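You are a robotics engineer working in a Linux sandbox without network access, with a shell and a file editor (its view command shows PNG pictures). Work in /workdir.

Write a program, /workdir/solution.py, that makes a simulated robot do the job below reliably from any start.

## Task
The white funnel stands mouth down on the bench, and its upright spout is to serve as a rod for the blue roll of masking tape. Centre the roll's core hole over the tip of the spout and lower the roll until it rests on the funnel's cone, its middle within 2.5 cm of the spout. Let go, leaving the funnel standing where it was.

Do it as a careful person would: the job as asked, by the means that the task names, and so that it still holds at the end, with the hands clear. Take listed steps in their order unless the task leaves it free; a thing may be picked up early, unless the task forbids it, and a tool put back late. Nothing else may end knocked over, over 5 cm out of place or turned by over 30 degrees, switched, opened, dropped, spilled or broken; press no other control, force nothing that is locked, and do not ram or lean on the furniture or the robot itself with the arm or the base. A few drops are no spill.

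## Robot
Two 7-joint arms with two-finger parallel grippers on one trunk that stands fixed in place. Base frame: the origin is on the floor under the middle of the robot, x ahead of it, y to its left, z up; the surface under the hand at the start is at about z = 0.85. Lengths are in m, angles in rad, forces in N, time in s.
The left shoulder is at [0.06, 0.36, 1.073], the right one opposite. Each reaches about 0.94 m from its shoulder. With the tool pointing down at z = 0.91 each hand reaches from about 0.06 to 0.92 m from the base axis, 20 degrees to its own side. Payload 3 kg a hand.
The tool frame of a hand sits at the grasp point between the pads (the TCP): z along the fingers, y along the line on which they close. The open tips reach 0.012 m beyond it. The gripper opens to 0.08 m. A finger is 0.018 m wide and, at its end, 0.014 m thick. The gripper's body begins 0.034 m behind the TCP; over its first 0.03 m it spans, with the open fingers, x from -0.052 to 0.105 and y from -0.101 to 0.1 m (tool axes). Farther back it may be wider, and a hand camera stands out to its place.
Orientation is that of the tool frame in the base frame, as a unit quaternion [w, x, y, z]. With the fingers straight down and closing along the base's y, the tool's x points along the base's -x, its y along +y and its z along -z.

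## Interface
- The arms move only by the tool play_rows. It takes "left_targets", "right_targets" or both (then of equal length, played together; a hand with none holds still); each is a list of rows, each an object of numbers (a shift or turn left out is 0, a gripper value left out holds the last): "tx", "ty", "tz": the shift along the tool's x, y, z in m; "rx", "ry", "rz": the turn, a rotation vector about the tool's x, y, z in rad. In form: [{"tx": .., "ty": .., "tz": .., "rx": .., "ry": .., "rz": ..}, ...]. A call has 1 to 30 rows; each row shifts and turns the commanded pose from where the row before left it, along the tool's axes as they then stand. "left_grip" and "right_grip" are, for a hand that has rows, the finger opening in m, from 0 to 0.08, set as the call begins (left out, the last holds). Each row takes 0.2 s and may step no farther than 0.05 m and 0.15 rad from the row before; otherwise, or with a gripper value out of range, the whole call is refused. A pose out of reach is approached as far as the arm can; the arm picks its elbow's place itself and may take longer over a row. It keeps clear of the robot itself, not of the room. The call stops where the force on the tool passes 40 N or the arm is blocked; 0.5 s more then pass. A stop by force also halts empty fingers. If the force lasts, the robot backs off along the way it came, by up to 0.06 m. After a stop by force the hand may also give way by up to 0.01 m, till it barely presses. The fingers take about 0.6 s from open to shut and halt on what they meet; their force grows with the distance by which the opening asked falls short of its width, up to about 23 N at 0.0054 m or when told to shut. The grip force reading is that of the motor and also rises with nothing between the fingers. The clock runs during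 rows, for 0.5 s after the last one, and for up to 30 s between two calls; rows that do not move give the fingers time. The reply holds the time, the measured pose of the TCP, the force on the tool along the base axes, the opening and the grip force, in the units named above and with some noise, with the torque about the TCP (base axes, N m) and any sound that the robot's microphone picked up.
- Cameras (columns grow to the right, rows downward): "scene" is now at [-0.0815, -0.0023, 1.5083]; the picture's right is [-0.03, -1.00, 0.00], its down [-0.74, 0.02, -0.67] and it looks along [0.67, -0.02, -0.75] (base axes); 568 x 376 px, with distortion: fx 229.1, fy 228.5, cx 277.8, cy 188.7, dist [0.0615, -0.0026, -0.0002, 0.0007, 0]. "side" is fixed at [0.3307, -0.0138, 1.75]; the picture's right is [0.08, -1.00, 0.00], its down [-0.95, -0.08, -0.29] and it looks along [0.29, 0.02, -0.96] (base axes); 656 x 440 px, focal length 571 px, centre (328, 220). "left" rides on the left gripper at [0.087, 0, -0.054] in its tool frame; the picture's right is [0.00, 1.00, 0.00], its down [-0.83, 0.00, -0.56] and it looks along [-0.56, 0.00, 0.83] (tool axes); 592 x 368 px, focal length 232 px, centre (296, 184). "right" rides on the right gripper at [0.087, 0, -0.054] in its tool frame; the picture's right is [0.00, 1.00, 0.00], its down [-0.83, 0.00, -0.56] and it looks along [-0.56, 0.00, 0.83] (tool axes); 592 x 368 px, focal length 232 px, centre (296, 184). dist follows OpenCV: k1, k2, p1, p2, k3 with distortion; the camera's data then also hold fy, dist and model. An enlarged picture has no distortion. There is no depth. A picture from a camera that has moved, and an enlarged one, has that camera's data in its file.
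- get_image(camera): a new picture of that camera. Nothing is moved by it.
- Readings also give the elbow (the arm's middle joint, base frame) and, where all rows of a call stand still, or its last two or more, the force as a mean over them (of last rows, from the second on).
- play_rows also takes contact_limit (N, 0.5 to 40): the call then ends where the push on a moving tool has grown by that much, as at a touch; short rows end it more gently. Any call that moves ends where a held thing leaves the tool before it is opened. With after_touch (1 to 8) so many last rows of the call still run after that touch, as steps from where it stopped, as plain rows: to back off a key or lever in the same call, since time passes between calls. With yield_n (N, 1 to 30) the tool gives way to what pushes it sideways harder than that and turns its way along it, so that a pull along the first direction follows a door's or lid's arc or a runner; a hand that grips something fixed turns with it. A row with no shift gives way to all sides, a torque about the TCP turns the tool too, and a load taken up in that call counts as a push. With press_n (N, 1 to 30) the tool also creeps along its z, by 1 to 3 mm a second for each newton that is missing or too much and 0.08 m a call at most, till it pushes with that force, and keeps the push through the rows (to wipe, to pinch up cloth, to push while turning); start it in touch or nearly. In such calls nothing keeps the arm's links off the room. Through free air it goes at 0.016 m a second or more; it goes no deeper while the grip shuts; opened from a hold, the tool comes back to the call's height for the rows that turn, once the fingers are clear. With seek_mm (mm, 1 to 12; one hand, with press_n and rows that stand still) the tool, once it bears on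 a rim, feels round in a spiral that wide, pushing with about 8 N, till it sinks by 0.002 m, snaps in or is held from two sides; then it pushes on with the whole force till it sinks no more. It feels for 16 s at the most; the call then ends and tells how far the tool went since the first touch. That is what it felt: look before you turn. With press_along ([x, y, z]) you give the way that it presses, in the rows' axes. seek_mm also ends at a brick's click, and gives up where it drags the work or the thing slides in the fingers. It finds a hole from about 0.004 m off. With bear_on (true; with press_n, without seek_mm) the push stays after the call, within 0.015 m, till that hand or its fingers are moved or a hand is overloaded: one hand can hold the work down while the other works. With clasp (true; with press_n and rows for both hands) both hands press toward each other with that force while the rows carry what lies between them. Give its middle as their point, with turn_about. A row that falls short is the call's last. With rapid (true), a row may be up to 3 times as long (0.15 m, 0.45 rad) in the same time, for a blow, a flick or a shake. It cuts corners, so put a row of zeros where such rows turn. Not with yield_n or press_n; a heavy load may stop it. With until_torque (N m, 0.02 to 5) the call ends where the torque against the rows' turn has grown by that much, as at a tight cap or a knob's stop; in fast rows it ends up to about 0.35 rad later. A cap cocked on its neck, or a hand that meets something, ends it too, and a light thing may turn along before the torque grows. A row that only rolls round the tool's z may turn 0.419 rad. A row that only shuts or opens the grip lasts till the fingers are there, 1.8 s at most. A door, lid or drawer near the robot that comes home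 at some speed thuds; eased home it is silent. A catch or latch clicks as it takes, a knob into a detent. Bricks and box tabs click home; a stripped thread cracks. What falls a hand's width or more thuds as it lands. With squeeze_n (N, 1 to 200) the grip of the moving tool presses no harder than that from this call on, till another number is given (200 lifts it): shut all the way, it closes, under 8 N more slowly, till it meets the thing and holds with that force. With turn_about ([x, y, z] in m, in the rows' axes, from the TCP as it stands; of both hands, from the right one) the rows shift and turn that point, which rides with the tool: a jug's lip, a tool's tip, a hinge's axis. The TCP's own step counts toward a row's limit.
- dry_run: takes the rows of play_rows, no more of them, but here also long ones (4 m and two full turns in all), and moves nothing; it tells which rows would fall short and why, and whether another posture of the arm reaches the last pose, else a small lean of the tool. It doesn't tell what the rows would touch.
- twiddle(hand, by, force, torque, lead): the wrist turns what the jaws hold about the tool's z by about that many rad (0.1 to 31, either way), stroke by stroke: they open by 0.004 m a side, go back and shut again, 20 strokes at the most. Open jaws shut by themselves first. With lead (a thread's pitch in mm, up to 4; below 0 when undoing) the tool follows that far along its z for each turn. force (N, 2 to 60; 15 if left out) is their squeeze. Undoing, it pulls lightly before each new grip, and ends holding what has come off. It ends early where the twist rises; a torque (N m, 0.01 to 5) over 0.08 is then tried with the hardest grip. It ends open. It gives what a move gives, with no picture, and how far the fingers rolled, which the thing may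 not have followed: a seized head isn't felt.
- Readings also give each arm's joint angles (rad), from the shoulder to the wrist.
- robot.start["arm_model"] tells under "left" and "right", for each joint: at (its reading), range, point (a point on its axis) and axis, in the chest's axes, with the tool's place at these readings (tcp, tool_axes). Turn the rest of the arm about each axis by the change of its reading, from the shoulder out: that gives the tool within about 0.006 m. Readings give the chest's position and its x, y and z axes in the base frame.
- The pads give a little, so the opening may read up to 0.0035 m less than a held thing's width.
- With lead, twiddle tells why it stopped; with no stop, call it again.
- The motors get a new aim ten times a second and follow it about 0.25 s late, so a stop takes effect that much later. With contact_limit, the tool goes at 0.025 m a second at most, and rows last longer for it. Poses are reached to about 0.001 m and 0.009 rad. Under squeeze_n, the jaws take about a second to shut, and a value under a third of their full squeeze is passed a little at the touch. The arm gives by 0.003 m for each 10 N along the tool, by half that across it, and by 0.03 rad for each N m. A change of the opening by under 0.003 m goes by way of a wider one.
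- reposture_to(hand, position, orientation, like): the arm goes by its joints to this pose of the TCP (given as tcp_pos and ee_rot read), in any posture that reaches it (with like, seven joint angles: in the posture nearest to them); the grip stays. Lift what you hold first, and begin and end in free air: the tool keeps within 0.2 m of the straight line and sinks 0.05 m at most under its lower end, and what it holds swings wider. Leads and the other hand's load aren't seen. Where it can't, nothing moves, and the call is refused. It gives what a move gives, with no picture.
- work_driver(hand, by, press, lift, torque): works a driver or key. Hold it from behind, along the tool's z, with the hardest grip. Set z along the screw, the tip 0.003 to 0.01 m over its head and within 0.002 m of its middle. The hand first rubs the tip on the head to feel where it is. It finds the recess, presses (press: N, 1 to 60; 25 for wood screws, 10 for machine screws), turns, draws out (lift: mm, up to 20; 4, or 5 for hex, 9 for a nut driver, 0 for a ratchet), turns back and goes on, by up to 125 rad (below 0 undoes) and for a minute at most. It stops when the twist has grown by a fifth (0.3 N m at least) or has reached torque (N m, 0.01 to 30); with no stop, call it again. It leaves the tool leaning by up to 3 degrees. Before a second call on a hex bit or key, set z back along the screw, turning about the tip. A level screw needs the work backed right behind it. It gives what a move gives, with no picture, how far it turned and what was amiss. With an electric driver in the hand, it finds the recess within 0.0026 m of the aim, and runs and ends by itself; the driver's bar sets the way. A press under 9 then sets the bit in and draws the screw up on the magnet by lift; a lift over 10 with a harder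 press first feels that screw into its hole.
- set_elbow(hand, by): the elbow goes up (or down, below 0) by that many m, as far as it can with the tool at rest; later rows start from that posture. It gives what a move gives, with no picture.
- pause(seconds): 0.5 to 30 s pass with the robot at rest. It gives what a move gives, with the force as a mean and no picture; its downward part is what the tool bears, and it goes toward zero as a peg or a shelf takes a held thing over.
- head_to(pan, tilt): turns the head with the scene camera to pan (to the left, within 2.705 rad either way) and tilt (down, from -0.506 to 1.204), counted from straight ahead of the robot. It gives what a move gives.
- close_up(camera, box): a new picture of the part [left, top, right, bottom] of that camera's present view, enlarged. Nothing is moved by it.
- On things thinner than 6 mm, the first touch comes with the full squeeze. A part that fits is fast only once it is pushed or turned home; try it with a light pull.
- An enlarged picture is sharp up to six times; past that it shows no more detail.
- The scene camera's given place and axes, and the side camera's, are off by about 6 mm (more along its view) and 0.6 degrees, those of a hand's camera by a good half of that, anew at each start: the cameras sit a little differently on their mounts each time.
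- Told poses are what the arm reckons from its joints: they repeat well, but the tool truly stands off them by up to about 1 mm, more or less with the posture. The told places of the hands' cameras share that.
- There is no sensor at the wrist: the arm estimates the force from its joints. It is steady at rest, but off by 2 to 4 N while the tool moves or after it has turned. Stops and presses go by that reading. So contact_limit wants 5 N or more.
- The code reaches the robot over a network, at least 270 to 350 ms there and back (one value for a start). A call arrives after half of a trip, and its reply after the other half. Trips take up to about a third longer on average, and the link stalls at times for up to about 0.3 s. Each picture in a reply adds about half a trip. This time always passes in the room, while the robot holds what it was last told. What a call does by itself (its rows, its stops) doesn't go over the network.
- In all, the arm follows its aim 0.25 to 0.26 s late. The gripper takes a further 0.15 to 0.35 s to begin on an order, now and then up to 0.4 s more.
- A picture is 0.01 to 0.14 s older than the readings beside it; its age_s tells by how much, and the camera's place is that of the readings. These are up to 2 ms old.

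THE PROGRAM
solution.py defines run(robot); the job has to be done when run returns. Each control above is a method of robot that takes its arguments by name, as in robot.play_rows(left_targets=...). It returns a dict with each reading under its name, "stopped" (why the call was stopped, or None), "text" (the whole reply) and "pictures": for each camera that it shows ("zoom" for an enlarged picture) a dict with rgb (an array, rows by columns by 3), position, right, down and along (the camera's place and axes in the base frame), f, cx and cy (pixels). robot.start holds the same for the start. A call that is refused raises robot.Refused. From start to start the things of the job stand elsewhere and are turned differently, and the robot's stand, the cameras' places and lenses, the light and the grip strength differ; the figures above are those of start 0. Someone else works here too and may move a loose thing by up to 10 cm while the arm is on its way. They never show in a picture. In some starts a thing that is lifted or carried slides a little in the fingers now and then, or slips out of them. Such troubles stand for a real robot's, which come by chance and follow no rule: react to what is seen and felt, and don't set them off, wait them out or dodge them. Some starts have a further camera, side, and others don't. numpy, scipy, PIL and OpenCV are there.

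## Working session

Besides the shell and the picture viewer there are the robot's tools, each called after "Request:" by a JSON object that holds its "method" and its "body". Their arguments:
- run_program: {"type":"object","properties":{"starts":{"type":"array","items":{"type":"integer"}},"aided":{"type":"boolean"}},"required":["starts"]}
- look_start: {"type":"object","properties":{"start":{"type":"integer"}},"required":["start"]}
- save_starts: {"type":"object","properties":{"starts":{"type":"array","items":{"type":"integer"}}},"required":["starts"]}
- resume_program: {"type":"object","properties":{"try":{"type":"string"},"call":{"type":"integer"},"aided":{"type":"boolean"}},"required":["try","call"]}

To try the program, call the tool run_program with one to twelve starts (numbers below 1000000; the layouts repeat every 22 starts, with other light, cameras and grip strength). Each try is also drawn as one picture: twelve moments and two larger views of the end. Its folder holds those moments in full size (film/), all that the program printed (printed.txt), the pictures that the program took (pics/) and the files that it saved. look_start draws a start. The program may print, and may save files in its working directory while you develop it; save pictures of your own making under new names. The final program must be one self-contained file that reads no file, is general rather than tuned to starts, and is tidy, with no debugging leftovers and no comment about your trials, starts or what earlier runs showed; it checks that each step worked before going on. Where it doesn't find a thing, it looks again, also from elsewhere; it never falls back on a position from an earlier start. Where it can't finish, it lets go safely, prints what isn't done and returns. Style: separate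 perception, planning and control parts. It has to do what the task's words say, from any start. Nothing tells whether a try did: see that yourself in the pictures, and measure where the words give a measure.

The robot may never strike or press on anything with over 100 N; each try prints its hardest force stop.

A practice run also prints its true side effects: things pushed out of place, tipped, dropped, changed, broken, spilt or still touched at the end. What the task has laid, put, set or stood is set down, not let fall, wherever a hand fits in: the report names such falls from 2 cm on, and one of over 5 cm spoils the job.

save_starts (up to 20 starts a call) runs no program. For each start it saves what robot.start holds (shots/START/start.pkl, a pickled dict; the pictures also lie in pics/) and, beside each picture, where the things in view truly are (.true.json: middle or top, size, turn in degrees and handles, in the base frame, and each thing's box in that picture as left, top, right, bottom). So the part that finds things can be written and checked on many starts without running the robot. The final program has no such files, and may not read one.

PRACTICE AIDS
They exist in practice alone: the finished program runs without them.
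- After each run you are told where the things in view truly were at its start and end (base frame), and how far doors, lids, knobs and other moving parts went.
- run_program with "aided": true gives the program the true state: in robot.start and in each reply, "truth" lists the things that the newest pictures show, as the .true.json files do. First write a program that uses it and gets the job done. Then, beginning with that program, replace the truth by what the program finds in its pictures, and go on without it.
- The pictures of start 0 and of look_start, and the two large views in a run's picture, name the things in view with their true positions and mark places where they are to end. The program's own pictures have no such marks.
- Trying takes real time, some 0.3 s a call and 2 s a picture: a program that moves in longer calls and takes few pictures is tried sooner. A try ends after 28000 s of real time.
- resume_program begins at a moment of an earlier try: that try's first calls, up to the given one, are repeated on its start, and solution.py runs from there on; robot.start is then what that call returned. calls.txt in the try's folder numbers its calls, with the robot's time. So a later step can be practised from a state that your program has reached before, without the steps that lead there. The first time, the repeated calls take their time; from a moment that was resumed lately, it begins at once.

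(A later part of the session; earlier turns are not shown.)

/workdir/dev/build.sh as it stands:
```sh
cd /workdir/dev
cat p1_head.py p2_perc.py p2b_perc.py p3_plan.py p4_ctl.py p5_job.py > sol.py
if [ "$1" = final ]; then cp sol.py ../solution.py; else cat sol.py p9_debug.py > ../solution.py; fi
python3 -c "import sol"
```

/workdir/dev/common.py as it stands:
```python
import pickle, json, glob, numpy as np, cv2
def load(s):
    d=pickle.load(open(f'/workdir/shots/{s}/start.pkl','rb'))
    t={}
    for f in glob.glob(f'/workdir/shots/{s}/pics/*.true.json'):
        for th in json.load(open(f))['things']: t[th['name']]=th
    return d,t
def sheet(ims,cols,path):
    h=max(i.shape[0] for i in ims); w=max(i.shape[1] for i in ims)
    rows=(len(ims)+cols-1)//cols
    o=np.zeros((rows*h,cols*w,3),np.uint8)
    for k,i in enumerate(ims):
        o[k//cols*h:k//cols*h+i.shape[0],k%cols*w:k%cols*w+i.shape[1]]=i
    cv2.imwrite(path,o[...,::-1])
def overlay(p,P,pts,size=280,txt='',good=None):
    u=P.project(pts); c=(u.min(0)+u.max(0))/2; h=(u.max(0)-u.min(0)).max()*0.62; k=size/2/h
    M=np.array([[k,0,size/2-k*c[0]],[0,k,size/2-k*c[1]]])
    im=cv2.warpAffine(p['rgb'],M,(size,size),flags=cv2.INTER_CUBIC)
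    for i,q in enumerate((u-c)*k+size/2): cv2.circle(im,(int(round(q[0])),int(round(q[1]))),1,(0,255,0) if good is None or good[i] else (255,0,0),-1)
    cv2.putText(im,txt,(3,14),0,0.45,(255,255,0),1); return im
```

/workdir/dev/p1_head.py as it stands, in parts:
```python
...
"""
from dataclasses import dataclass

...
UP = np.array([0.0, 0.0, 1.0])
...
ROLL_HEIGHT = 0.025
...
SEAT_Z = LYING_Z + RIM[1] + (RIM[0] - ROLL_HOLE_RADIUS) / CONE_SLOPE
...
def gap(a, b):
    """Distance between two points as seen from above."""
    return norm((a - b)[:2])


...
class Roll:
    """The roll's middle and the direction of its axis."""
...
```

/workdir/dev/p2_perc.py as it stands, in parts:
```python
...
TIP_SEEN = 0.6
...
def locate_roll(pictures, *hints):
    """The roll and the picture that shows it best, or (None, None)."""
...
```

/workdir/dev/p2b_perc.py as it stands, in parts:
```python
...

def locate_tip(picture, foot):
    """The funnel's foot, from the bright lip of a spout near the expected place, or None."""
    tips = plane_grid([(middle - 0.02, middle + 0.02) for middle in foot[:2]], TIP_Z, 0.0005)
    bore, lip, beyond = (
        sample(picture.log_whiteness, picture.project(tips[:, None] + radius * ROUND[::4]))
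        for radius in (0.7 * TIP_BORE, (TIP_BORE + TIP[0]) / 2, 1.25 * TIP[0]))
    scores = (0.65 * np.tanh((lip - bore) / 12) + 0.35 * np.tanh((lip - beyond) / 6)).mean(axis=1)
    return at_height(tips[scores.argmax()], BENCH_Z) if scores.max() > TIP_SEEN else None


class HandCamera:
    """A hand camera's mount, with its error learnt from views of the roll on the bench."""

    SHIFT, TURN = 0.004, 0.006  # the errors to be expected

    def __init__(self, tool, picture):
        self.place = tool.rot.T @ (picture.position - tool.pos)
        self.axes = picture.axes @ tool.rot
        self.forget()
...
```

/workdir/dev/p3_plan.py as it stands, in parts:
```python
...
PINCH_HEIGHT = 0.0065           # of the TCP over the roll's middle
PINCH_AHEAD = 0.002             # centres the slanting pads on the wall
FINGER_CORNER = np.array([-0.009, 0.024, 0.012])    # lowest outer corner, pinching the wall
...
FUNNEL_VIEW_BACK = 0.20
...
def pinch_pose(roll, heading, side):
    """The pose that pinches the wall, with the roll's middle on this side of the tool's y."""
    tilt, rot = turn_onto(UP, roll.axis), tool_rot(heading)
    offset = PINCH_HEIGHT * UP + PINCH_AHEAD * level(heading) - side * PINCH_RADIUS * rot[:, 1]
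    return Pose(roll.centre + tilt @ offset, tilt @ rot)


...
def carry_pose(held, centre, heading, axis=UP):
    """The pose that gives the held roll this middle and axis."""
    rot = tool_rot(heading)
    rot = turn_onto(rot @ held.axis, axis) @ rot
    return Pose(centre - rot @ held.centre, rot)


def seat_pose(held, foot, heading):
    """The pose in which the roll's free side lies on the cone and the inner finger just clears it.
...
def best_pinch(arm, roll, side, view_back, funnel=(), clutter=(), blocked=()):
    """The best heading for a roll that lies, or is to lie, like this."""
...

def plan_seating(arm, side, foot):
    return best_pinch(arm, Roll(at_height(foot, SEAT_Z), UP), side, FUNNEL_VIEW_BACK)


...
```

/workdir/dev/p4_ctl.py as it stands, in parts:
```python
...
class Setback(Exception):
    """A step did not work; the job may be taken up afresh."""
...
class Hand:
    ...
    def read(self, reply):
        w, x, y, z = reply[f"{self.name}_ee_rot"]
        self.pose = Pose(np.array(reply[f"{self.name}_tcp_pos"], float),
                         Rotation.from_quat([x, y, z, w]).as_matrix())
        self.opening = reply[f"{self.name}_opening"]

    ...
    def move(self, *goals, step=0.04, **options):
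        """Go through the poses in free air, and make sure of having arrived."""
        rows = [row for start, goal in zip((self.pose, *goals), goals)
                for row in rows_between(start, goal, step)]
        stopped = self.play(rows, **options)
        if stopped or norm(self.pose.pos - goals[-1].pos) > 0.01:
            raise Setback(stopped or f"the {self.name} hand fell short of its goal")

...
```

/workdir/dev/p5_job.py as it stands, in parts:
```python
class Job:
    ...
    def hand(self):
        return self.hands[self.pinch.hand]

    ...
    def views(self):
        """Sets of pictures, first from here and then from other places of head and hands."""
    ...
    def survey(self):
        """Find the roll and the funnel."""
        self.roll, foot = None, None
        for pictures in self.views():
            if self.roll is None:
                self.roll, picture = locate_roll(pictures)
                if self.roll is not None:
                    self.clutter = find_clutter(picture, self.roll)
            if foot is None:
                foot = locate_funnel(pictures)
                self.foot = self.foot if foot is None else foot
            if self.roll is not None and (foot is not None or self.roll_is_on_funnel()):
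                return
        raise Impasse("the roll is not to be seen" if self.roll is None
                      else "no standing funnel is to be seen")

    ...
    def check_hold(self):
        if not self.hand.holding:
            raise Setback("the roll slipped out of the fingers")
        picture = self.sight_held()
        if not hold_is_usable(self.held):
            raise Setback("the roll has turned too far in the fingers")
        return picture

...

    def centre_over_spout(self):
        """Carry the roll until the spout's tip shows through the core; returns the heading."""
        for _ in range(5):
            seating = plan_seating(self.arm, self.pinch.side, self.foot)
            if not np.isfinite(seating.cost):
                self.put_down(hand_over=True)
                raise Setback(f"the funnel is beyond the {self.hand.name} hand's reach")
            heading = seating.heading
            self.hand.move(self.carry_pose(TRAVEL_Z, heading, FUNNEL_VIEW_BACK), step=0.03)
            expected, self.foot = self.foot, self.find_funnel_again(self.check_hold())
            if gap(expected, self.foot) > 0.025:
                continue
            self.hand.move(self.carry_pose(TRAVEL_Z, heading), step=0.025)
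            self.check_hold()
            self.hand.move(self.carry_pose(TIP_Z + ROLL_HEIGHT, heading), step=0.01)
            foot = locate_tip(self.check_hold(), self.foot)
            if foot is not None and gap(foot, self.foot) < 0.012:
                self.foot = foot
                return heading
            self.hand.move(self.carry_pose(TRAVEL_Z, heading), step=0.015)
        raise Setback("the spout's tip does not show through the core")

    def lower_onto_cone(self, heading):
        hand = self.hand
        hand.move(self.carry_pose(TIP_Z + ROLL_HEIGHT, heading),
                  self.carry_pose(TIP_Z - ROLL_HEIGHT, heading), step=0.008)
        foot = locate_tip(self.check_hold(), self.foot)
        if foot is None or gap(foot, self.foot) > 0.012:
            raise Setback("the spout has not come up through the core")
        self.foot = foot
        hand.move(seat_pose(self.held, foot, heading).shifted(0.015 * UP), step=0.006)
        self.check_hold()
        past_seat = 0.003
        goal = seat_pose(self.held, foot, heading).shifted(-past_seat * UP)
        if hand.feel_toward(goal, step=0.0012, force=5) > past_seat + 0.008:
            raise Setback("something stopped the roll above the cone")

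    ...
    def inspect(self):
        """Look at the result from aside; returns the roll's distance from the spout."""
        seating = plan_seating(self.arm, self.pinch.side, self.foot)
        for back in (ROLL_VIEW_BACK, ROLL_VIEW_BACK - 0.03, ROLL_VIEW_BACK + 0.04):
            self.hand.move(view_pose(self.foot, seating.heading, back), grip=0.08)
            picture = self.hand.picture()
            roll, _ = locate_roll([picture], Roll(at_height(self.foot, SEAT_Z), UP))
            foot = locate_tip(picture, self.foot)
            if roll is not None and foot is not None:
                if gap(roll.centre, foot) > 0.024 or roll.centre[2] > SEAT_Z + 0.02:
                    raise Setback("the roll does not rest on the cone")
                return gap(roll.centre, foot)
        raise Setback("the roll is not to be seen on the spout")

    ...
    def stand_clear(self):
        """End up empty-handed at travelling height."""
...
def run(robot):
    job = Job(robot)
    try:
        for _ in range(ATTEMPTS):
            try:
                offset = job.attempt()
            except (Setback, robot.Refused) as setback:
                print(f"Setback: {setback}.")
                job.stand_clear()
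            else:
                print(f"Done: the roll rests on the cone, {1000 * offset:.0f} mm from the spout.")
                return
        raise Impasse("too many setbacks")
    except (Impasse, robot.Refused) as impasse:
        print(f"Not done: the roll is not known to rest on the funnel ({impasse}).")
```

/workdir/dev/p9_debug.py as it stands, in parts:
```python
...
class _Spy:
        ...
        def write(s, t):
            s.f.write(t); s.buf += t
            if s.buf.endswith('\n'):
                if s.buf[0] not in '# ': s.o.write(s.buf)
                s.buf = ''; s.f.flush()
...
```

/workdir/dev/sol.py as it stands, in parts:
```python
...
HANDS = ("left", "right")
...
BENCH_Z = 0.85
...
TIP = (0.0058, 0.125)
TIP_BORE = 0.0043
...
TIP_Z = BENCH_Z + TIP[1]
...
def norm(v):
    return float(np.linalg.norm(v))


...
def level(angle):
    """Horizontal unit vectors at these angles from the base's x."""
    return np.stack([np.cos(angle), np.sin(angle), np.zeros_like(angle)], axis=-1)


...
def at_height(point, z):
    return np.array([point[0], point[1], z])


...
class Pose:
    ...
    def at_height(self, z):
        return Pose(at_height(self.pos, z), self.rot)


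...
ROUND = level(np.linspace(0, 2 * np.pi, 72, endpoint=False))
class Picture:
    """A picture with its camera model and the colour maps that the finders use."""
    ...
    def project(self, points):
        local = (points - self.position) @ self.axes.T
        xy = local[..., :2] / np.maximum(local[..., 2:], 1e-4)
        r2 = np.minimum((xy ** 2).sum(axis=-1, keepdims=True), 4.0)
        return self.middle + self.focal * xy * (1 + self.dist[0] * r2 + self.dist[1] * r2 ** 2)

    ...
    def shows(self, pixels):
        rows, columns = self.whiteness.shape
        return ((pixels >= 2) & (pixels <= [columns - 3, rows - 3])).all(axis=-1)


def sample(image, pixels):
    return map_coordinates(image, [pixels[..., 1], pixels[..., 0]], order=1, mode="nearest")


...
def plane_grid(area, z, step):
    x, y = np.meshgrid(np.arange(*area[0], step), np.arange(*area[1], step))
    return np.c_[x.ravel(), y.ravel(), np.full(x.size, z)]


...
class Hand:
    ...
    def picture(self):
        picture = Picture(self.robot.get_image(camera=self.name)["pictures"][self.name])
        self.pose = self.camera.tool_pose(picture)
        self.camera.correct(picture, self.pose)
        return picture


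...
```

View /workdir/dev/o.png

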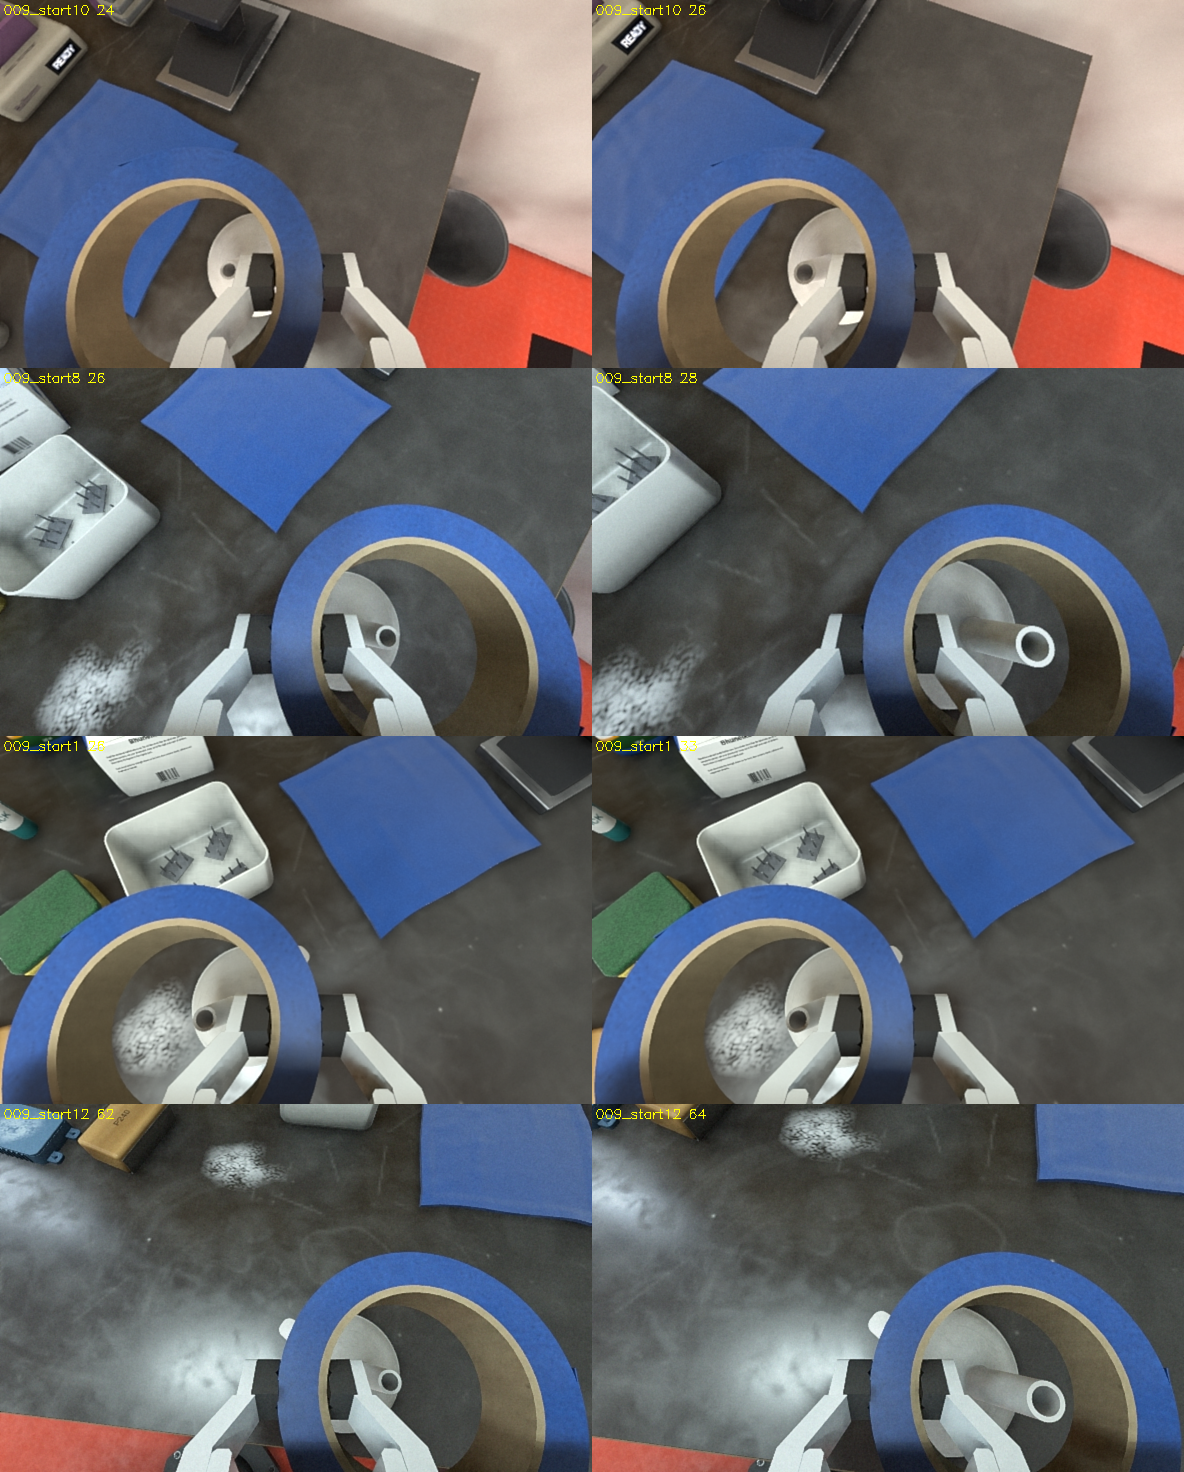

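```bash
cd /workdir/dev && ls ../runs/*/log.pkl | wc -l; cat > t_tip2.py <<'E'
import pickle,sys,glob,numpy as np,cv2
from common import *
from sol import *
def items():
    for f in sorted(glob.glob('/workdir/runs/*/log.pkl')):
        try: log=pickle.load(open(f,'rb'))
        except Exception as e: continue
        for it in log:
            if len(it)!=3: continue
            n,out,rd=it
            if not isinstance(out,dict) or 'pictures' not in out: continue
            for cam,p in out['pictures'].items():
                if cam not in HANDS: continue
                t=[t for t in out.get('truth',[]) if t['name']=='funnel']
                if not t: continue
                t=t[0]; foot=at_height(np.array(t['centre'])-0.01*level(np.radians(t['yaw'])),BENCH_Z)
                P=Picture(p); tip=at_height(foot,TIP_Z)
                if norm(tip-P.position)<0.26 and P.shows(P.project(tip)): yield f.split('/')[-2],n,p,P,foot
def scores(picture,foot,w=0.02):
    tips = plane_grid([(middle - w, middle + w) for middle in foot[:2]], TIP_Z, 0.0005)
    def ring(r,im=picture.log_whiteness): return sample(im, picture.project(tips[:, None] + r * ROUND[::4]))
    bore,lip,beyond=ring(0.7*TIP_BORE),ring((TIP_BORE+TIP[0])/2),ring(1.25*TIP[0])
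    sat=ring((TIP_BORE+TIP[0])/2,picture.saturation)
    a=(0.65*np.tanh((lip-bore)/12)+0.35*np.tanh((lip-beyond)/6)).mean(1)
    b=np.tanh((lip-bore)/12).mean(1)
    c=(0.8*np.tanh((lip-bore)/12)+0.2*np.tanh(abs(lip-beyond)/6)).mean(1)-0.01*lip.std(1)
    d=np.tanh((lip-bore)/12).mean(1)-0.01*lip.std(1)
    return tips,(a,b,c,d)
if __name__=='__main__':
    R=[];ims=[]
    for run,n,p,P,foot in items():
        tips,S=scores(P,foot,0.05)
        d=np.linalg.norm((tips-foot)[:,:2],axis=1)
        near=d<0.008
        k=S[3][near].argmax(); c=tips[near][k]; far=np.linalg.norm(tips-c,axis=1)>0.005
        row=[(s[near].max(),s[far].max()) for s in S]
        R.append(row); print(run,n,f'{norm(at_height(foot,TIP_Z)-P.position):.2f}',np.round(row,2).tolist(),np.round((c-foot)[:2]*1000,1))
        ims.append((row[3][0],overlay(p,P,c+3*TIP[0]*ROUND[::6],140,f'{run[:3]}s{run[9:]} {n} {row[3][0]:.2f}')))
    ims.sort(key=lambda t:t[0]); sheet([i for _,i in ims[:60]],10,'o.png')
E
python3 t_tip2.py | awk 'NR%2==0'
```

```text
21
004_start11 15 0.15 [[0.7799999713897705, 0.4399999976158142], [0.9800000190734863, 0.7300000190734863], [0.8700000047683716, 0.5199999809265137], [0.9599999785423279, 0.5199999809265137]] [-3.5 -2. ]
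004_start11 26 0.21 [[0.8899999856948853, 0.44999998807907104], [0.8500000238418579, 0.8799999952316284], [0.8600000143051147, 0.6899999976158142], [0.8299999833106995, 0.6800000071525574]] [-4.5  0.5]
004_start2 15 0.15 [[0.8899999856948853, 0.41999998688697815], [1.0, 0.699999988079071], [0.8999999761581421, 0.5199999809265137], [0.949999988079071, 0.5400000214576721]] [ 2. -1.]
004_start2 26 0.21 [[0.9700000286102295, 0.4399999976158142], [0.9599999785423279, 0.8500000238418579], [0.9399999976158142, 0.6399999856948853], [0.9399999976158142, 0.6299999952316284]] [ 1.5 -1.5]
004_start3 15 0.15 [[0.8799999952316284, 0.41999998688697815], [1.0, 0.7200000286102295], [0.9399999976158142, 0.47999998927116394], [0.9700000286102295, 0.5199999809265137]] [-3. -1.]
004_start3 26 0.21 [[0.9599999785423279, 0.44999998807907104], [0.9599999785423279, 0.8100000023841858], [0.9399999976158142, 0.5899999737739563], [0.949999988079071, 0.5699999928474426]] [-0.  -0.5]
005_start0 12 0.26 [[0.9700000286102295, 0.3100000023841858], [0.9599999785423279, 0.550000011920929], [0.9399999976158142, 0.41999998688697815], [0.9300000071525574, 0.4399999976158142]] [ 1. -5.]
005_start0 19 0.24 [[0.8899999856948853, 0.3499999940395355], [0.9399999976158142, 0.699999988079071], [0.9100000262260437, 0.4300000071525574], [0.9300000071525574, 0.4699999988079071]] [ 1.5 -5.5]
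005_start0 39 0.26 [[0.949999988079071, 0.33000001311302185], [0.9399999976158142, 0.550000011920929], [0.9200000166893005, 0.4099999964237213], [0.9200000166893005, 0.41999998688697815]] [ 1.5 -3.5]
005_start0 55 0.25 [[0.949999988079071, 0.36000001430511475], [0.9599999785423279, 0.550000011920929], [0.9399999976158142, 0.4300000071525574], [0.949999988079071, 0.4399999976158142]] [ 1.  -3.5]
005_start0 71 0.25 [[0.949999988079071, 0.3799999952316284], [0.9399999976158142, 0.550000011920929], [0.9300000071525574, 0.4000000059604645], [0.9200000166893005, 0.4000000059604645]] [-0.  -2.5]
009_start1 22 0.25 [[0.8199999928474426, 0.36000001430511475], [0.9399999976158142, 0.7599999904632568], [0.8600000143051147, 0.550000011920929], [0.9300000071525574, 0.5299999713897705]] [ 5. -1.]
009_start1 26 0.14 [[0.46000000834465027, 0.4000000059604645], [0.9900000095367432, 0.7099999785423279], [0.9100000262260437, 0.4699999988079071], [0.9399999976158142, 0.5]] [-1.5  3. ]
009_start1 31 0.18 [[0.4399999976158142, 0.4399999976158142], [0.9900000095367432, 0.7799999713897705], [0.8600000143051147, 0.46000000834465027], [0.9100000262260437, 0.49000000953674316]] [-0.5  3.5]
009_start1 36 0.25 [[0.7799999713897705, 0.3400000035762787], [0.949999988079071, 0.7599999904632568], [0.8600000143051147, 0.5400000214576721], [0.9300000071525574, 0.5]] [ 5. -1.]
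009_start1 40 0.14 [[0.46000000834465027, 0.38999998569488525], [0.9900000095367432, 0.7200000286102295], [0.9100000262260437, 0.49000000953674316], [0.9200000166893005, 0.5199999809265137]] [-1.5  3. ]
009_start1 45 0.18 [[0.44999998807907104, 0.4099999964237213], [0.9900000095367432, 0.7799999713897705], [0.8600000143051147, 0.4699999988079071], [0.8999999761581421, 0.5099999904632568]] [-1.   3.5]
009_start1 50 0.25 [[0.7799999713897705, 0.3400000035762787], [0.949999988079071, 0.7599999904632568], [0.8700000047683716, 0.5600000023841858], [0.9399999976158142, 0.550000011920929]] [ 5.5 -1.5]
009_start1 54 0.14 [[0.49000000953674316, 0.4000000059604645], [0.9900000095367432, 0.7400000095367432], [0.8999999761581421, 0.47999998927116394], [0.9100000262260437, 0.5199999809265137]] [-2.  3.]
009_start10 24 0.17 [[0.44999998807907104, 0.4399999976158142], [1.0, 0.75], [0.9399999976158142, 0.5], [0.9599999785423279, 0.5600000023841858]] [-0.  0.]
009_start10 29 0.26 [[0.8999999761581421, 0.36000001430511475], [0.9200000166893005, 0.7400000095367432], [0.8999999761581421, 0.5], [0.9100000262260437, 0.49000000953674316]] [-0.  0.]
009_start10 33 0.14 [[0.36000001430511475, 0.3799999952316284], [0.9800000190734863, 0.7200000286102295], [0.9399999976158142, 0.49000000953674316], [0.9399999976158142, 0.5299999713897705]] [-0.  0.]
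009_start10 38 0.17 [[0.49000000953674316, 0.44999998807907104], [1.0, 0.7900000214576721], [0.8700000047683716, 0.49000000953674316], [0.9399999976158142, 0.5199999809265137]] [-0.  -0.5]
009_start10 43 0.26 [[0.8999999761581421, 0.3499999940395355], [0.8999999761581421, 0.7400000095367432], [0.8799999952316284, 0.5199999809265137], [0.8799999952316284, 0.5099999904632568]] [-0.  0.]
009_start10 47 0.14 [[0.3799999952316284, 0.38999998569488525], [0.9900000095367432, 0.7300000190734863], [0.9300000071525574, 0.4699999988079071], [0.9300000071525574, 0.5]] [-0.  -0.5]
009_start10 52 0.18 [[0.47999998927116394, 0.46000000834465027], [0.9900000095367432, 0.7799999713897705], [0.8600000143051147, 0.47999998927116394], [0.9300000071525574, 0.5299999713897705]] [-0.  -0.5]
009_start12 2 0.25 [[0.7200000286102295, 0.3199999928474426], [1.0, 0.5400000214576721], [0.9100000262260437, 0.36000001430511475], [0.9700000286102295, 0.4099999964237213]] [-2.5  2.5]
009_start12 60 0.17 [[0.699999988079071, 0.4399999976158142], [0.8700000047683716, 0.7400000095367432], [0.7400000095367432, 0.46000000834465027], [0.7900000214576721, 0.5099999904632568]] [ 0.5 -6. ]
009_start12 64 0.10 [[1.0, 0.550000011920929], [1.0, 0.7799999713897705], [0.9800000190734863, 0.6100000143051147], [0.9800000190734863, 0.5799999833106995]] [ 0. -6.]
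009_start12 73 0.19 [[0.9900000095367432, 0.4699999988079071], [1.0, 0.7799999713897705], [0.9700000286102295, 0.5899999737739563], [0.9800000190734863, 0.5799999833106995]] [ 1.5 -4. ]
009_start8 24 0.17 [[0.800000011920929, 0.4699999988079071], [1.0, 0.7400000095367432], [0.8899999856948853, 0.46000000834465027], [0.9399999976158142, 0.5199999809265137]] [ 1.5 -4. ]
009_start8 28 0.09 [[1.0, 0.5299999713897705], [1.0, 0.8899999856948853], [0.9800000190734863, 0.6399999856948853], [0.9800000190734863, 0.6700000166893005]] [ 1.  -4.5]
009_start8 37 0.19 [[0.9700000286102295, 0.4099999964237213], [0.9700000286102295, 0.7300000190734863], [0.9599999785423279, 0.5899999737739563], [0.949999988079071, 0.5799999833106995]] [ 4.5 -4.5]
```

View /workdir/dev/o.png

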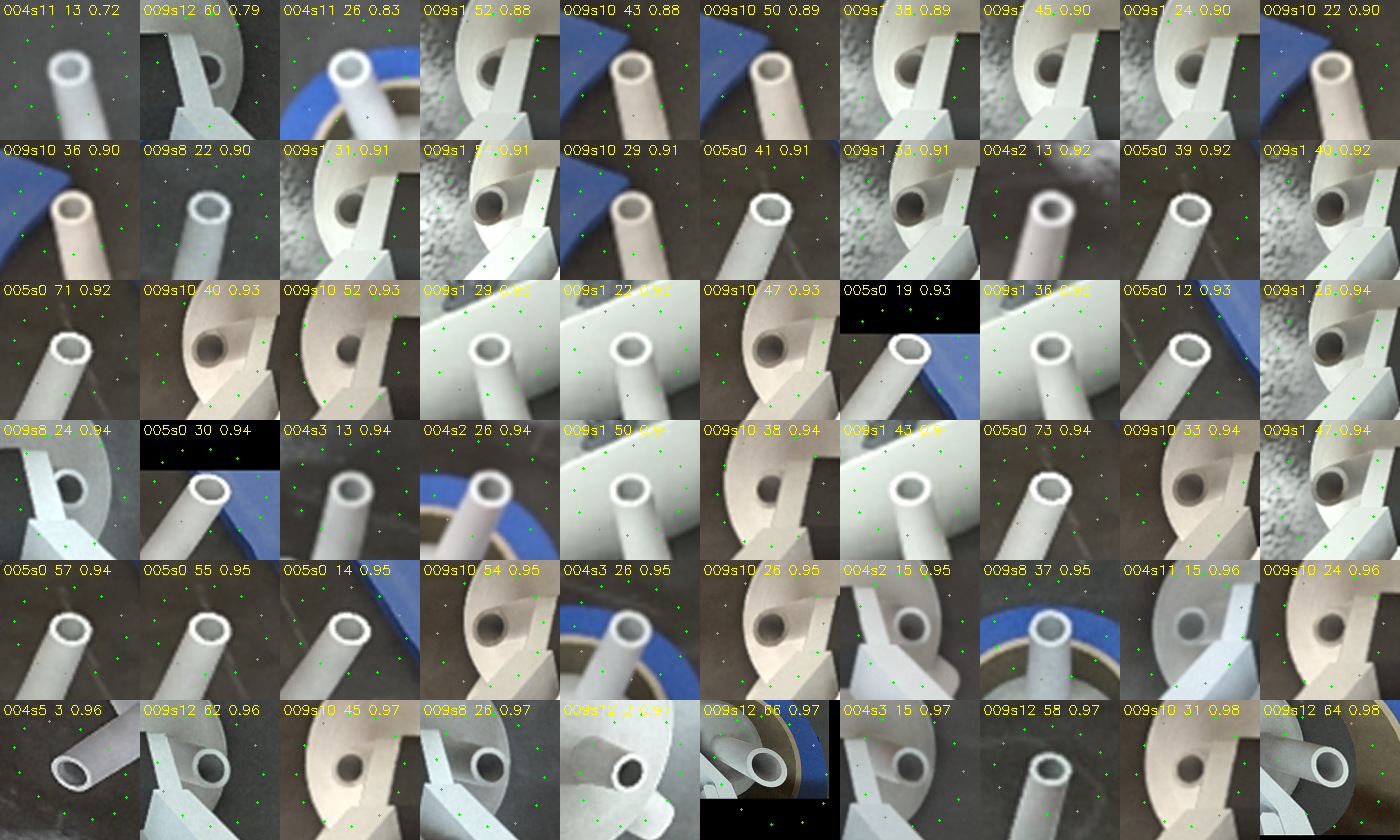

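```bash
cd /workdir/dev && python3 - <<'E'
import re
def sub(f,a,b):
    s=open(f).read(); assert s.count(a)==1,(f,a,s.count(a)); open(f,'w').write(s.replace(a,b))
sub('p1_head.py','from dataclasses import','from contextlib import suppress\nfrom dataclasses import')
s=open('p2b_perc.py').read()
i=s.index('def locate_tip'); j=s.index('class HandCamera')
s=s[:i]+'''def locate_tip(picture, foot):
    """The funnel's foot, from an even lip round a dark bore near the expected place, or None."""
    tips = plane_grid([(middle - 0.02, middle + 0.02) for middle in foot[:2]], TIP_Z, 0.0005)
    bore, lip = (sample(picture.log_whiteness, picture.project(tips[:, None] + radius * ROUND[::4]))
                 for radius in (0.7 * TIP_BORE, (TIP_BORE + TIP[0]) / 2))
    scores = np.tanh((lip - bore) / 12).mean(axis=1) - 0.02 * lip.std(axis=1)
    return at_height(tips[scores.argmax()], BENCH_Z) if scores.max() > TIP_SEEN else None


'''+s[j:]
open('p2b_perc.py','w').write(s)
sub('p3_plan.py','PINCH_AHEAD = 0.002             #','PINCH_BEHIND = 0.002            #')
sub('p3_plan.py','+ PINCH_AHEAD * level','- PINCH_BEHIND * level')
sub('p5_job.py','''        self.roll, foot = None, None
        for pictures in self.views():
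            if self.roll is None:
                self.roll, picture = locate_roll(pictures)
''','''        hints = [] if self.foot is None else [seated_roll(self.foot)]
        self.roll, foot = None, None
        for pictures in self.views():
            if self.roll is None:
                self.roll, picture = locate_roll(pictures, *hints)
''')
sub('p5_job.py','locate_roll([picture], Roll(at_height(self.foot, SEAT_Z), UP))','locate_roll([picture], seated_roll(self.foot))')
sub('p3_plan.py','''def plan_seating(arm, side, foot):
    return best_pinch(arm, Roll(at_height(foot, SEAT_Z), UP), side, FUNNEL_VIEW_BACK)''','''def seated_roll(foot):
    return Roll(at_height(foot, SEAT_Z), UP)


def plan_seating(arm, side, foot):
    return best_pinch(arm, seated_roll(foot), side, FUNNEL_VIEW_BACK)''')
sub('p5_job.py','''            self.hand.move(self.carry_pose(TIP_Z + ROLL_HEIGHT, heading), step=0.01)
            foot = locate_tip(self.check_hold(), self.foot)
            if foot is not None and gap(foot, self.foot) < 0.012:
                self.foot = foot
                return heading
''','''            for back in (0.0, 0.012):   # the inner finger can hide the tip
                self.hand.move(self.carry_pose(TIP_Z + ROLL_HEIGHT, heading, back), step=0.01)
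                if self.sight_tip():
                    return heading
''')
sub('p5_job.py','''        foot = locate_tip(self.check_hold(), self.foot)
        if foot is None or gap(foot, self.foot) > 0.012:
            raise Setback("the spout has not come up through the core")
        self.foot = foot
        hand.move(seat_pose(self.held, foot, heading)''','''        if not self.sight_tip():
            raise Setback("the spout has not come up through the core")
        hand.move(seat_pose(self.held, self.foot, heading)''')
sub('p5_job.py','goal = seat_pose(self.held, foot, heading)','goal = seat_pose(self.held, self.foot, heading)')
sub('p5_job.py','''    def centre_over_spout(self):''','''    def sight_tip(self):
        """Whether the spout's tip shows in the held roll's core; refines the funnel's place."""
        foot = locate_tip(self.check_hold(), self.foot)
        if foot is None or gap(foot, self.foot) > 0.012:
            return False
        self.foot = foot
        return True

    def centre_over_spout(self):''')
sub('p5_job.py','''    except (Impasse, robot.Refused) as impasse:
''','''    except (Impasse, robot.Refused) as impasse:
        with suppress(Impasse, robot.Refused):
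            job.stand_clear()
''')
E
sh build.sh
```

```text
(no output)
```

Request:
{"method": "run_program", "body": {"starts": [0,1,2,3,4,5,6,7,9,10,11,13], "aided": true}}

```text
start 0: the program ran to its end; ended at 66 s after 37 calls; force stops 0; side effects: none; picture: runs/010_start0/film.png
truly, at the start (base frame, m): masking tape middle [0.567, 0.114, 0.862], turned -123.0 degrees; funnel middle [0.697, -0.101, 0.912], turned 8.0 degrees; cured resin cover middle [0.78, 0.27, 0.858], turned -101.0 degrees; sanding block middle [0.795, 0.125, 0.865], turned -18.0 degrees
truly, at the end (base frame, m): masking tape middle [0.685, -0.105, 0.896], turned -164.0 degrees; funnel middle [0.694, -0.105, 0.912], turned 9.0 degrees; sanding block middle [0.795, 0.125, 0.865], turned -18.0 degrees; support scrap middle [0.875, -0.103, 0.865], turned -90.0 degrees; support scrap middle [0.875, -0.157, 0.865], turned -75.0 degrees; scrap tub middle [0.9, -0.13, 0.88], turned -90.0 degrees; sponge middle [0.92, 0.03, 0.866]; support scrap middle [0.925, -0.103, 0.865], turned -60.0 degrees; cured resin cover middle [0.78, 0.27, 0.858], turned -101.0 degrees; support scrap middle [0.925, -0.157, 0.865], turned -45.0 degrees
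truly, parts that move: top drawer unit drawer slides from 0 (shut) to 375 (open) mm: 0 at the start, 0 to 0 on the way, 0 at the end; second drawer unit drawer slides from 0 (shut) to 375 (open) mm: 0 at the start, 0 to 0 on the way, 0 at the end
Done: the roll rests on the cone, 2 mm from the spout.

start 1: the program ran to its end; ended at 68 s after 37 calls; force stops 0; side effects: none; picture: runs/010_start1/film.png
truly, at the start (base frame, m): masking tape middle [0.632, 0.137, 0.862], turned 128.0 degrees; funnel middle [0.849, -0.167, 0.912], turned -78.0 degrees; cured resin cover middle [0.88, 0.22, 0.858], turned -101.0 degrees; sanding block middle [0.895, 0.075, 0.865], turned -18.0 degrees; resin bracket middle [0.895, 0.39, 0.87], turned -114.0 degrees
truly, at the end (base frame, m): masking tape middle [0.85, -0.151, 0.897], turned 119.0 degrees; funnel middle [0.852, -0.161, 0.912], turned -78.0 degrees; sanding block middle [0.895, 0.075, 0.865], turned -18.0 degrees; support scrap middle [0.975, -0.153, 0.865], turned -90.0 degrees; support scrap middle [0.975, -0.207, 0.865], turned -75.0 degrees; scrap tub middle [1.0, -0.18, 0.88], turned -90.0 degrees; sponge middle [1.02, -0.02, 0.866]; support scrap middle [1.025, -0.153, 0.865], turned -60.0 degrees; support scrap middle [1.025, -0.207, 0.865], turned -45.0 degrees; cured resin cover middle [0.88, 0.22, 0.858], turned -101.0 degrees; microfibre cloth middle [0.952, -0.432, 0.853], its own corners [[0.832, -0.309, 0.853], [0.827, -0.543, 0.854], [1.064, -0.55, 0.853], [1.069, -0.316, 0.853]], 100% lying open; glue stick cap middle [1.17, -0.01, 0.933], turned -90.0 degrees
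truly, parts that move: top drawer unit drawer slides from 0 (shut) to 375 (open) mm: 0 at the start, 0 to 0 on the way, 0 at the end; second drawer unit drawer slides from 0 (shut) to 375 (open) mm: 0 at the start, 0 to 0 on the way, 0 at the end
Done: the roll rests on the cone, 1 mm from the spout.

start 2: the program ran to its end; ended at 65 s after 37 calls; force stops 0; side effects: none; picture: runs/010_start2/film.png
truly, at the start (base frame, m): masking tape middle [0.562, 0.217, 0.862], turned 43.0 degrees; funnel middle [0.628, -0.08, 0.912], turned -102.0 degrees; sanding block middle [0.845, 0.075, 0.865], turned -18.0 degrees; support scrap middle [0.925, -0.153, 0.865], turned -90.0 degrees
truly, at the end (base frame, m): masking tape middle [0.63, -0.07, 0.895], turned -41.0 degrees; funnel middle [0.627, -0.078, 0.912], turned -101.0 degrees; sanding block middle [0.845, 0.075, 0.865], turned -18.0 degrees
truly, parts that move: top drawer unit drawer slides from 0 (shut) to 375 (open) mm: 0 at the start, 0 to 0 on the way, 0 at the end; second drawer unit drawer slides from 0 (shut) to 375 (open) mm: 0 at the start, 0 to 0 on the way, 0 at the end
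Done: the roll rests on the cone, 2 mm from the spout.

start 3: the program ran to its end; ended at 68 s after 37 calls; force stops 0; side effects: none; picture: runs/010_start3/film.png
truly, at the start (base frame, m): masking tape middle [0.667, 0.162, 0.862], turned 5.0 degrees; funnel middle [0.67, -0.176, 0.912], turned 10.0 degrees; cured resin cover middle [0.83, 0.17, 0.858], turned -101.0 degrees; resin bracket middle [0.845, 0.34, 0.87], turned -114.0 degrees; sanding block middle [0.845, 0.025, 0.865], turned -18.0 degrees
truly, at the end (base frame, m): masking tape middle [0.66, -0.183, 0.897], turned -32.0 degrees; funnel middle [0.67, -0.187, 0.912], turned 11.0 degrees; sanding block middle [0.845, 0.025, 0.865], turned -18.0 degrees; support scrap middle [0.925, -0.203, 0.865], turned -90.0 degrees; scrap tub middle [0.95, -0.23, 0.88], turned -90.0 degrees
truly, parts that move: top drawer unit drawer slides from 0 (shut) to 375 (open) mm: 0 at the start, 0 to 0 on the way, 0 at the end; second drawer unit drawer slides from 0 (shut) to 375 (open) mm: 0 at the start, 0 to 0 on the way, 0 at the end; third drawer unit drawer slides from 0 (shut) to 375 (open) mm: 0 at the start, 0 to 0 on the way, 0 at the end
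Done: the roll rests on the cone, 6 mm from the spout.

start 4: the program ran to its end; ended at 67 s after 37 calls; force stops 0; side effects: none; picture: runs/010_start4/film.png
truly, at the start (base frame, m): masking tape middle [0.593, 0.149, 0.862], turned -135.0 degrees; funnel middle [0.709, -0.138, 0.912], turned -159.0 degrees; cured resin cover middle [0.83, 0.22, 0.858], turned -101.0 degrees
truly, at the end (base frame, m): masking tape middle [0.714, -0.136, 0.895], turned -159.0 degrees; funnel middle [0.704, -0.141, 0.912], turned -160.0 degrees; sanding block middle [0.845, 0.075, 0.865], turned -18.0 degrees; support scrap middle [0.925, -0.153, 0.865], turned -90.0 degrees; scrap tub middle [0.95, -0.18, 0.88], turned -90.0 degrees; sponge middle [0.97, -0.02, 0.866]; cured resin cover middle [0.83, 0.22, 0.858], turned -101.0 degrees; support scrap middle [0.975, -0.153, 0.865], turned -60.0 degrees; support scrap middle [0.975, -0.207, 0.865], turned -45.0 degrees
truly, parts that move: top drawer unit drawer slides from 0 (shut) to 375 (open) mm: 0 at the start, 0 to 0 on the way, 0 at the end; second drawer unit drawer slides from 0 (shut) to 375 (open) mm: 0 at the start, 0 to 0 on the way, 0 at the end
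Done: the roll rests on the cone, 2 mm from the spout.

start 5: the program ran to its end; ended at 69 s after 37 calls; force stops 0; side effects: none; picture: runs/010_start5/film.png
truly, at the start (base frame, m): masking tape middle [0.664, 0.071, 0.862], turned -74.0 degrees; funnel middle [0.649, -0.088, 0.912], turned -4.0 degrees
truly, at the end (base frame, m): masking tape middle [0.636, -0.089, 0.895], turned -96.0 degrees; funnel middle [0.645, -0.091, 0.912], turned -6.0 degrees; sanding block middle [0.845, 0.025, 0.865], turned -18.0 degrees; cured resin cover middle [0.83, 0.17, 0.858], turned -101.0 degrees
truly, parts that move: top drawer unit drawer slides from 0 (shut) to 375 (open) mm: 0 at the start, 0 to 0 on the way, 0 at the end; second drawer unit drawer slides from 0 (shut) to 375 (open) mm: 0 at the start, 0 to 0 on the way, 0 at the end
Done: the roll rests on the cone, 2 mm from the spout.

start 6: the program ran to its end; ended at 67 s after 37 calls; force stops 0; side effects: none; picture: runs/010_start6/film.png
truly, at the start (base frame, m): masking tape middle [0.627, 0.2, 0.862], turned -155.0 degrees; funnel middle [0.642, -0.431, 0.912], turned -94.0 degrees; sanding block middle [0.795, 0.125, 0.865], turned -18.0 degrees; cured resin cover middle [0.78, 0.27, 0.858], turned -101.0 degrees; microfibre cloth middle [0.852, -0.382, 0.853], its own corners [[0.732, -0.259, 0.853], [0.727, -0.493, 0.854], [0.964, -0.5, 0.853], [0.969, -0.266, 0.853]], 100% lying open
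truly, at the end (base frame, m): masking tape middle [0.644, -0.421, 0.896], turned 141.0 degrees; funnel middle [0.644, -0.43, 0.912], turned -94.0 degrees; microfibre cloth middle [0.852, -0.382, 0.853], its own corners [[0.732, -0.259, 0.853], [0.727, -0.493, 0.854], [0.964, -0.5, 0.853], [0.969, -0.266, 0.853]], 100% lying open; support scrap middle [0.875, -0.157, 0.865], turned -75.0 degrees; scrap tub middle [0.9, -0.13, 0.88], turned -90.0 degrees; support scrap middle [0.875, -0.103, 0.865], turned -90.0 degrees; support scrap middle [0.925, -0.157, 0.865], turned -45.0 degrees; worn build platform middle [0.82, -0.63, 0.895], turned -90.0 degrees; support scrap middle [0.925, -0.103, 0.865], turned -60.0 degrees
truly, parts that move: top drawer unit drawer slides from 0 (shut) to 375 (open) mm: 0 at the start, 0 to 0 on the way, 0 at the end; second drawer unit drawer slides from 0 (shut) to 375 (open) mm: 0 at the start, 0 to 0 on the way, 0 at the end
Done: the roll rests on the cone, 2 mm from the spout.

start 7: the program ran to its end; ended at 67 s after 37 calls; force stops 0; side effects: none; picture: runs/010_start7/film.png
truly, at the start (base frame, m): masking tape middle [0.68, 0.093, 0.862], turned -61.0 degrees; funnel middle [0.626, -0.115, 0.912], turned -87.0 degrees
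truly, at the end (base frame, m): masking tape middle [0.63, -0.112, 0.895], turned -57.0 degrees; funnel middle [0.631, -0.124, 0.912], turned -89.0 degrees
truly, parts that move: top drawer unit drawer slides from 0 (shut) to 375 (open) mm: 0 at the start, 0 to 0 on the way, 0 at the end; second drawer unit drawer slides from 0 (shut) to 375 (open) mm: 0 at the start, 0 to 0 on the way, 0 at the end
Done: the roll rests on the cone, 3 mm from the spout.

start 9: the program ran to its end; ended at 92 s after 55 calls; force stops 0; side effects: none; picture: runs/010_start9/film.png
truly, at the start (base frame, m): masking tape middle [0.671, 0.151, 0.862], turned 19.0 degrees; funnel middle [0.804, -0.095, 0.912], turned -179.0 degrees; support scrap middle [0.925, -0.207, 0.865], turned -75.0 degrees; microfibre cloth middle [0.902, -0.432, 0.853], its own corners [[0.782, -0.309, 0.853], [0.777, -0.543, 0.854], [1.014, -0.55, 0.853], [1.019, -0.316, 0.853]], 100% lying open; support scrap middle [0.925, -0.153, 0.865], turned -90.0 degrees; scrap tub middle [0.95, -0.18, 0.88], turned -90.0 degrees
truly, at the end (base frame, m): masking tape middle [0.815, -0.094, 0.897], turned 21.0 degrees; funnel middle [0.806, -0.09, 0.912], turned -180.0 degrees; sanding block middle [0.845, 0.075, 0.865], turned -18.0 degrees; support scrap middle [0.925, -0.153, 0.865], turned -90.0 degrees; sponge middle [0.97, -0.02, 0.866]; scrap tub middle [0.95, -0.18, 0.88], turned -90.0 degrees; support scrap middle [0.925, -0.207, 0.865], turned -75.0 degrees; cured resin cover middle [0.83, 0.22, 0.858], turned -101.0 degrees; support scrap middle [0.975, -0.153, 0.865], turned -60.0 degrees; support scrap middle [0.975, -0.207, 0.865], turned -45.0 degrees; glue stick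 cap middle [1.12, -0.01, 0.933], turned -90.0 degrees; glue stick middle [1.12, -0.01, 0.896], turned -90.0 degrees; printed rook middle [1.095, 0.17, 0.963], turned -90.0 degrees
truly, parts that move: top drawer unit drawer slides from 0 (shut) to 375 (open) mm: 0 at the start, 0 to 0 on the way, 0 at the end; second drawer unit drawer slides from 0 (shut) to 375 (open) mm: 0 at the start, 0 to 0 on the way, 0 at the end
Setback: stopped in row 12 (right hand): the held thing left the tool; the commanded pose is now the measured one.
Done: the roll rests on the cone, 5 mm from the spout.

start 10: the program ran to its end; ended at 68 s after 37 calls; force stops 0; side effects: none; picture: runs/010_start10/film.png
truly, at the start (base frame, m): masking tape middle [0.514, 0.204, 0.862], turned 120.0 degrees; funnel middle [0.637, -0.408, 0.912], turned 77.0 degrees; cured resin cover middle [0.78, 0.22, 0.858], turned -101.0 degrees; sanding block middle [0.795, 0.075, 0.865], turned -18.0 degrees
truly, at the end (base frame, m): masking tape middle [0.638, -0.416, 0.897], turned 61.0 degrees; funnel middle [0.645, -0.403, 0.912], turned 76.0 degrees; microfibre cloth middle [0.852, -0.432, 0.853], its own corners [[0.732, -0.309, 0.853], [0.727, -0.543, 0.854], [0.964, -0.55, 0.853], [0.969, -0.316, 0.853]], 100% lying open; support scrap middle [0.875, -0.207, 0.865], turned -75.0 degrees; support scrap middle [0.875, -0.153, 0.865], turned -90.0 degrees; scrap tub middle [0.9, -0.18, 0.88], turned -90.0 degrees; support scrap middle [0.925, -0.207, 0.865], turned -45.0 degrees; support scrap middle [0.925, -0.153, 0.865], turned -60.0 degrees
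truly, parts that move: top drawer unit drawer slides from 0 (shut) to 375 (open) mm: 0 at the start, 0 to 0 on the way, 0 at the end; second drawer unit drawer slides from 0 (shut) to 375 (open) mm: 0 at the start, 0 to 0 on the way, 0 at the end
Done: the roll rests on the cone, 6 mm from the spout.

start 11: the program ran to its end; ended at 68 s after 37 calls; force stops 0; side effects: none; picture: runs/010_start11/film.png
truly, at the start (base frame, m): masking tape middle [0.551, 0.293, 0.862], turned -157.0 degrees; funnel middle [0.534, -0.424, 0.912], turned -113.0 degrees; cured resin cover middle [0.78, 0.22, 0.858], turned -101.0 degrees; microfibre cloth middle [0.852, -0.432, 0.853], its own corners [[0.732, -0.309, 0.853], [0.727, -0.543, 0.854], [0.964, -0.55, 0.853], [0.969, -0.316, 0.853]], 100% lying open; sanding block middle [0.795, 0.075, 0.865], turned -18.0 degrees; support scrap middle [0.875, -0.207, 0.865], turned -75.0 degrees
truly, at the end (base frame, m): masking tape middle [0.54, -0.415, 0.897], turned 115.0 degrees; funnel middle [0.539, -0.423, 0.912], turned -114.0 degrees; microfibre cloth middle [0.852, -0.432, 0.853], its own corners [[0.732, -0.309, 0.853], [0.727, -0.543, 0.854], [0.964, -0.55, 0.853], [0.969, -0.316, 0.853]], 100% lying open; support scrap middle [0.875, -0.207, 0.865], turned -75.0 degrees; support scrap middle [0.875, -0.153, 0.865], turned -90.0 degrees; scrap tub middle [0.9, -0.18, 0.88], turned -90.0 degrees
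truly, parts that move: top drawer unit drawer slides from 0 (shut) to 375 (open) mm: 0 at the start, 0 to 0 on the way, 0 at the end; second drawer unit drawer slides from 0 (shut) to 375 (open) mm: 0 at the start, 0 to 0 on the way, 0 at the end
Done: the roll rests on the cone, 3 mm from the spout.

start 13: the program ran to its end; ended at 66 s after 37 calls; force stops 0; side effects: none; picture: runs/010_start13/film.png
truly, at the start (base frame, m): masking tape middle [0.704, 0.095, 0.862], turned -112.0 degrees; funnel middle [0.681, -0.414, 0.912], turned -107.0 degrees
truly, at the end (base frame, m): masking tape middle [0.687, -0.403, 0.895], turned -167.0 degrees; funnel middle [0.684, -0.412, 0.912], turned -107.0 degrees; support scrap middle [0.975, -0.257, 0.865], turned -75.0 degrees; support scrap middle [0.975, -0.203, 0.865], turned -90.0 degrees; scrap tub middle [1.0, -0.23, 0.88], turned -90.0 degrees; microfibre cloth middle [0.952, -0.482, 0.853], its own corners [[0.832, -0.359, 0.853], [0.827, -0.593, 0.854], [1.064, -0.6, 0.853], [1.069, -0.366, 0.853]], 100% lying open; support scrap middle [1.025, -0.257, 0.865], turned -45.0 degrees; support scrap middle [1.025, -0.203, 0.865], turned -60.0 degrees; sanding block middle [0.895, 0.025, 0.865], turned -18.0 degrees
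truly, parts that move: top drawer unit drawer slides from 0 (shut) to 375 (open) mm: 0 at the start, 0 to 0 on the way, 0 at the end; second drawer unit drawer slides from 0 (shut) to 375 (open) mm: 0 at the start, 0 to 0 on the way, 0 at the end
Done: the roll rests on the cone, 1 mm from the spout.
```

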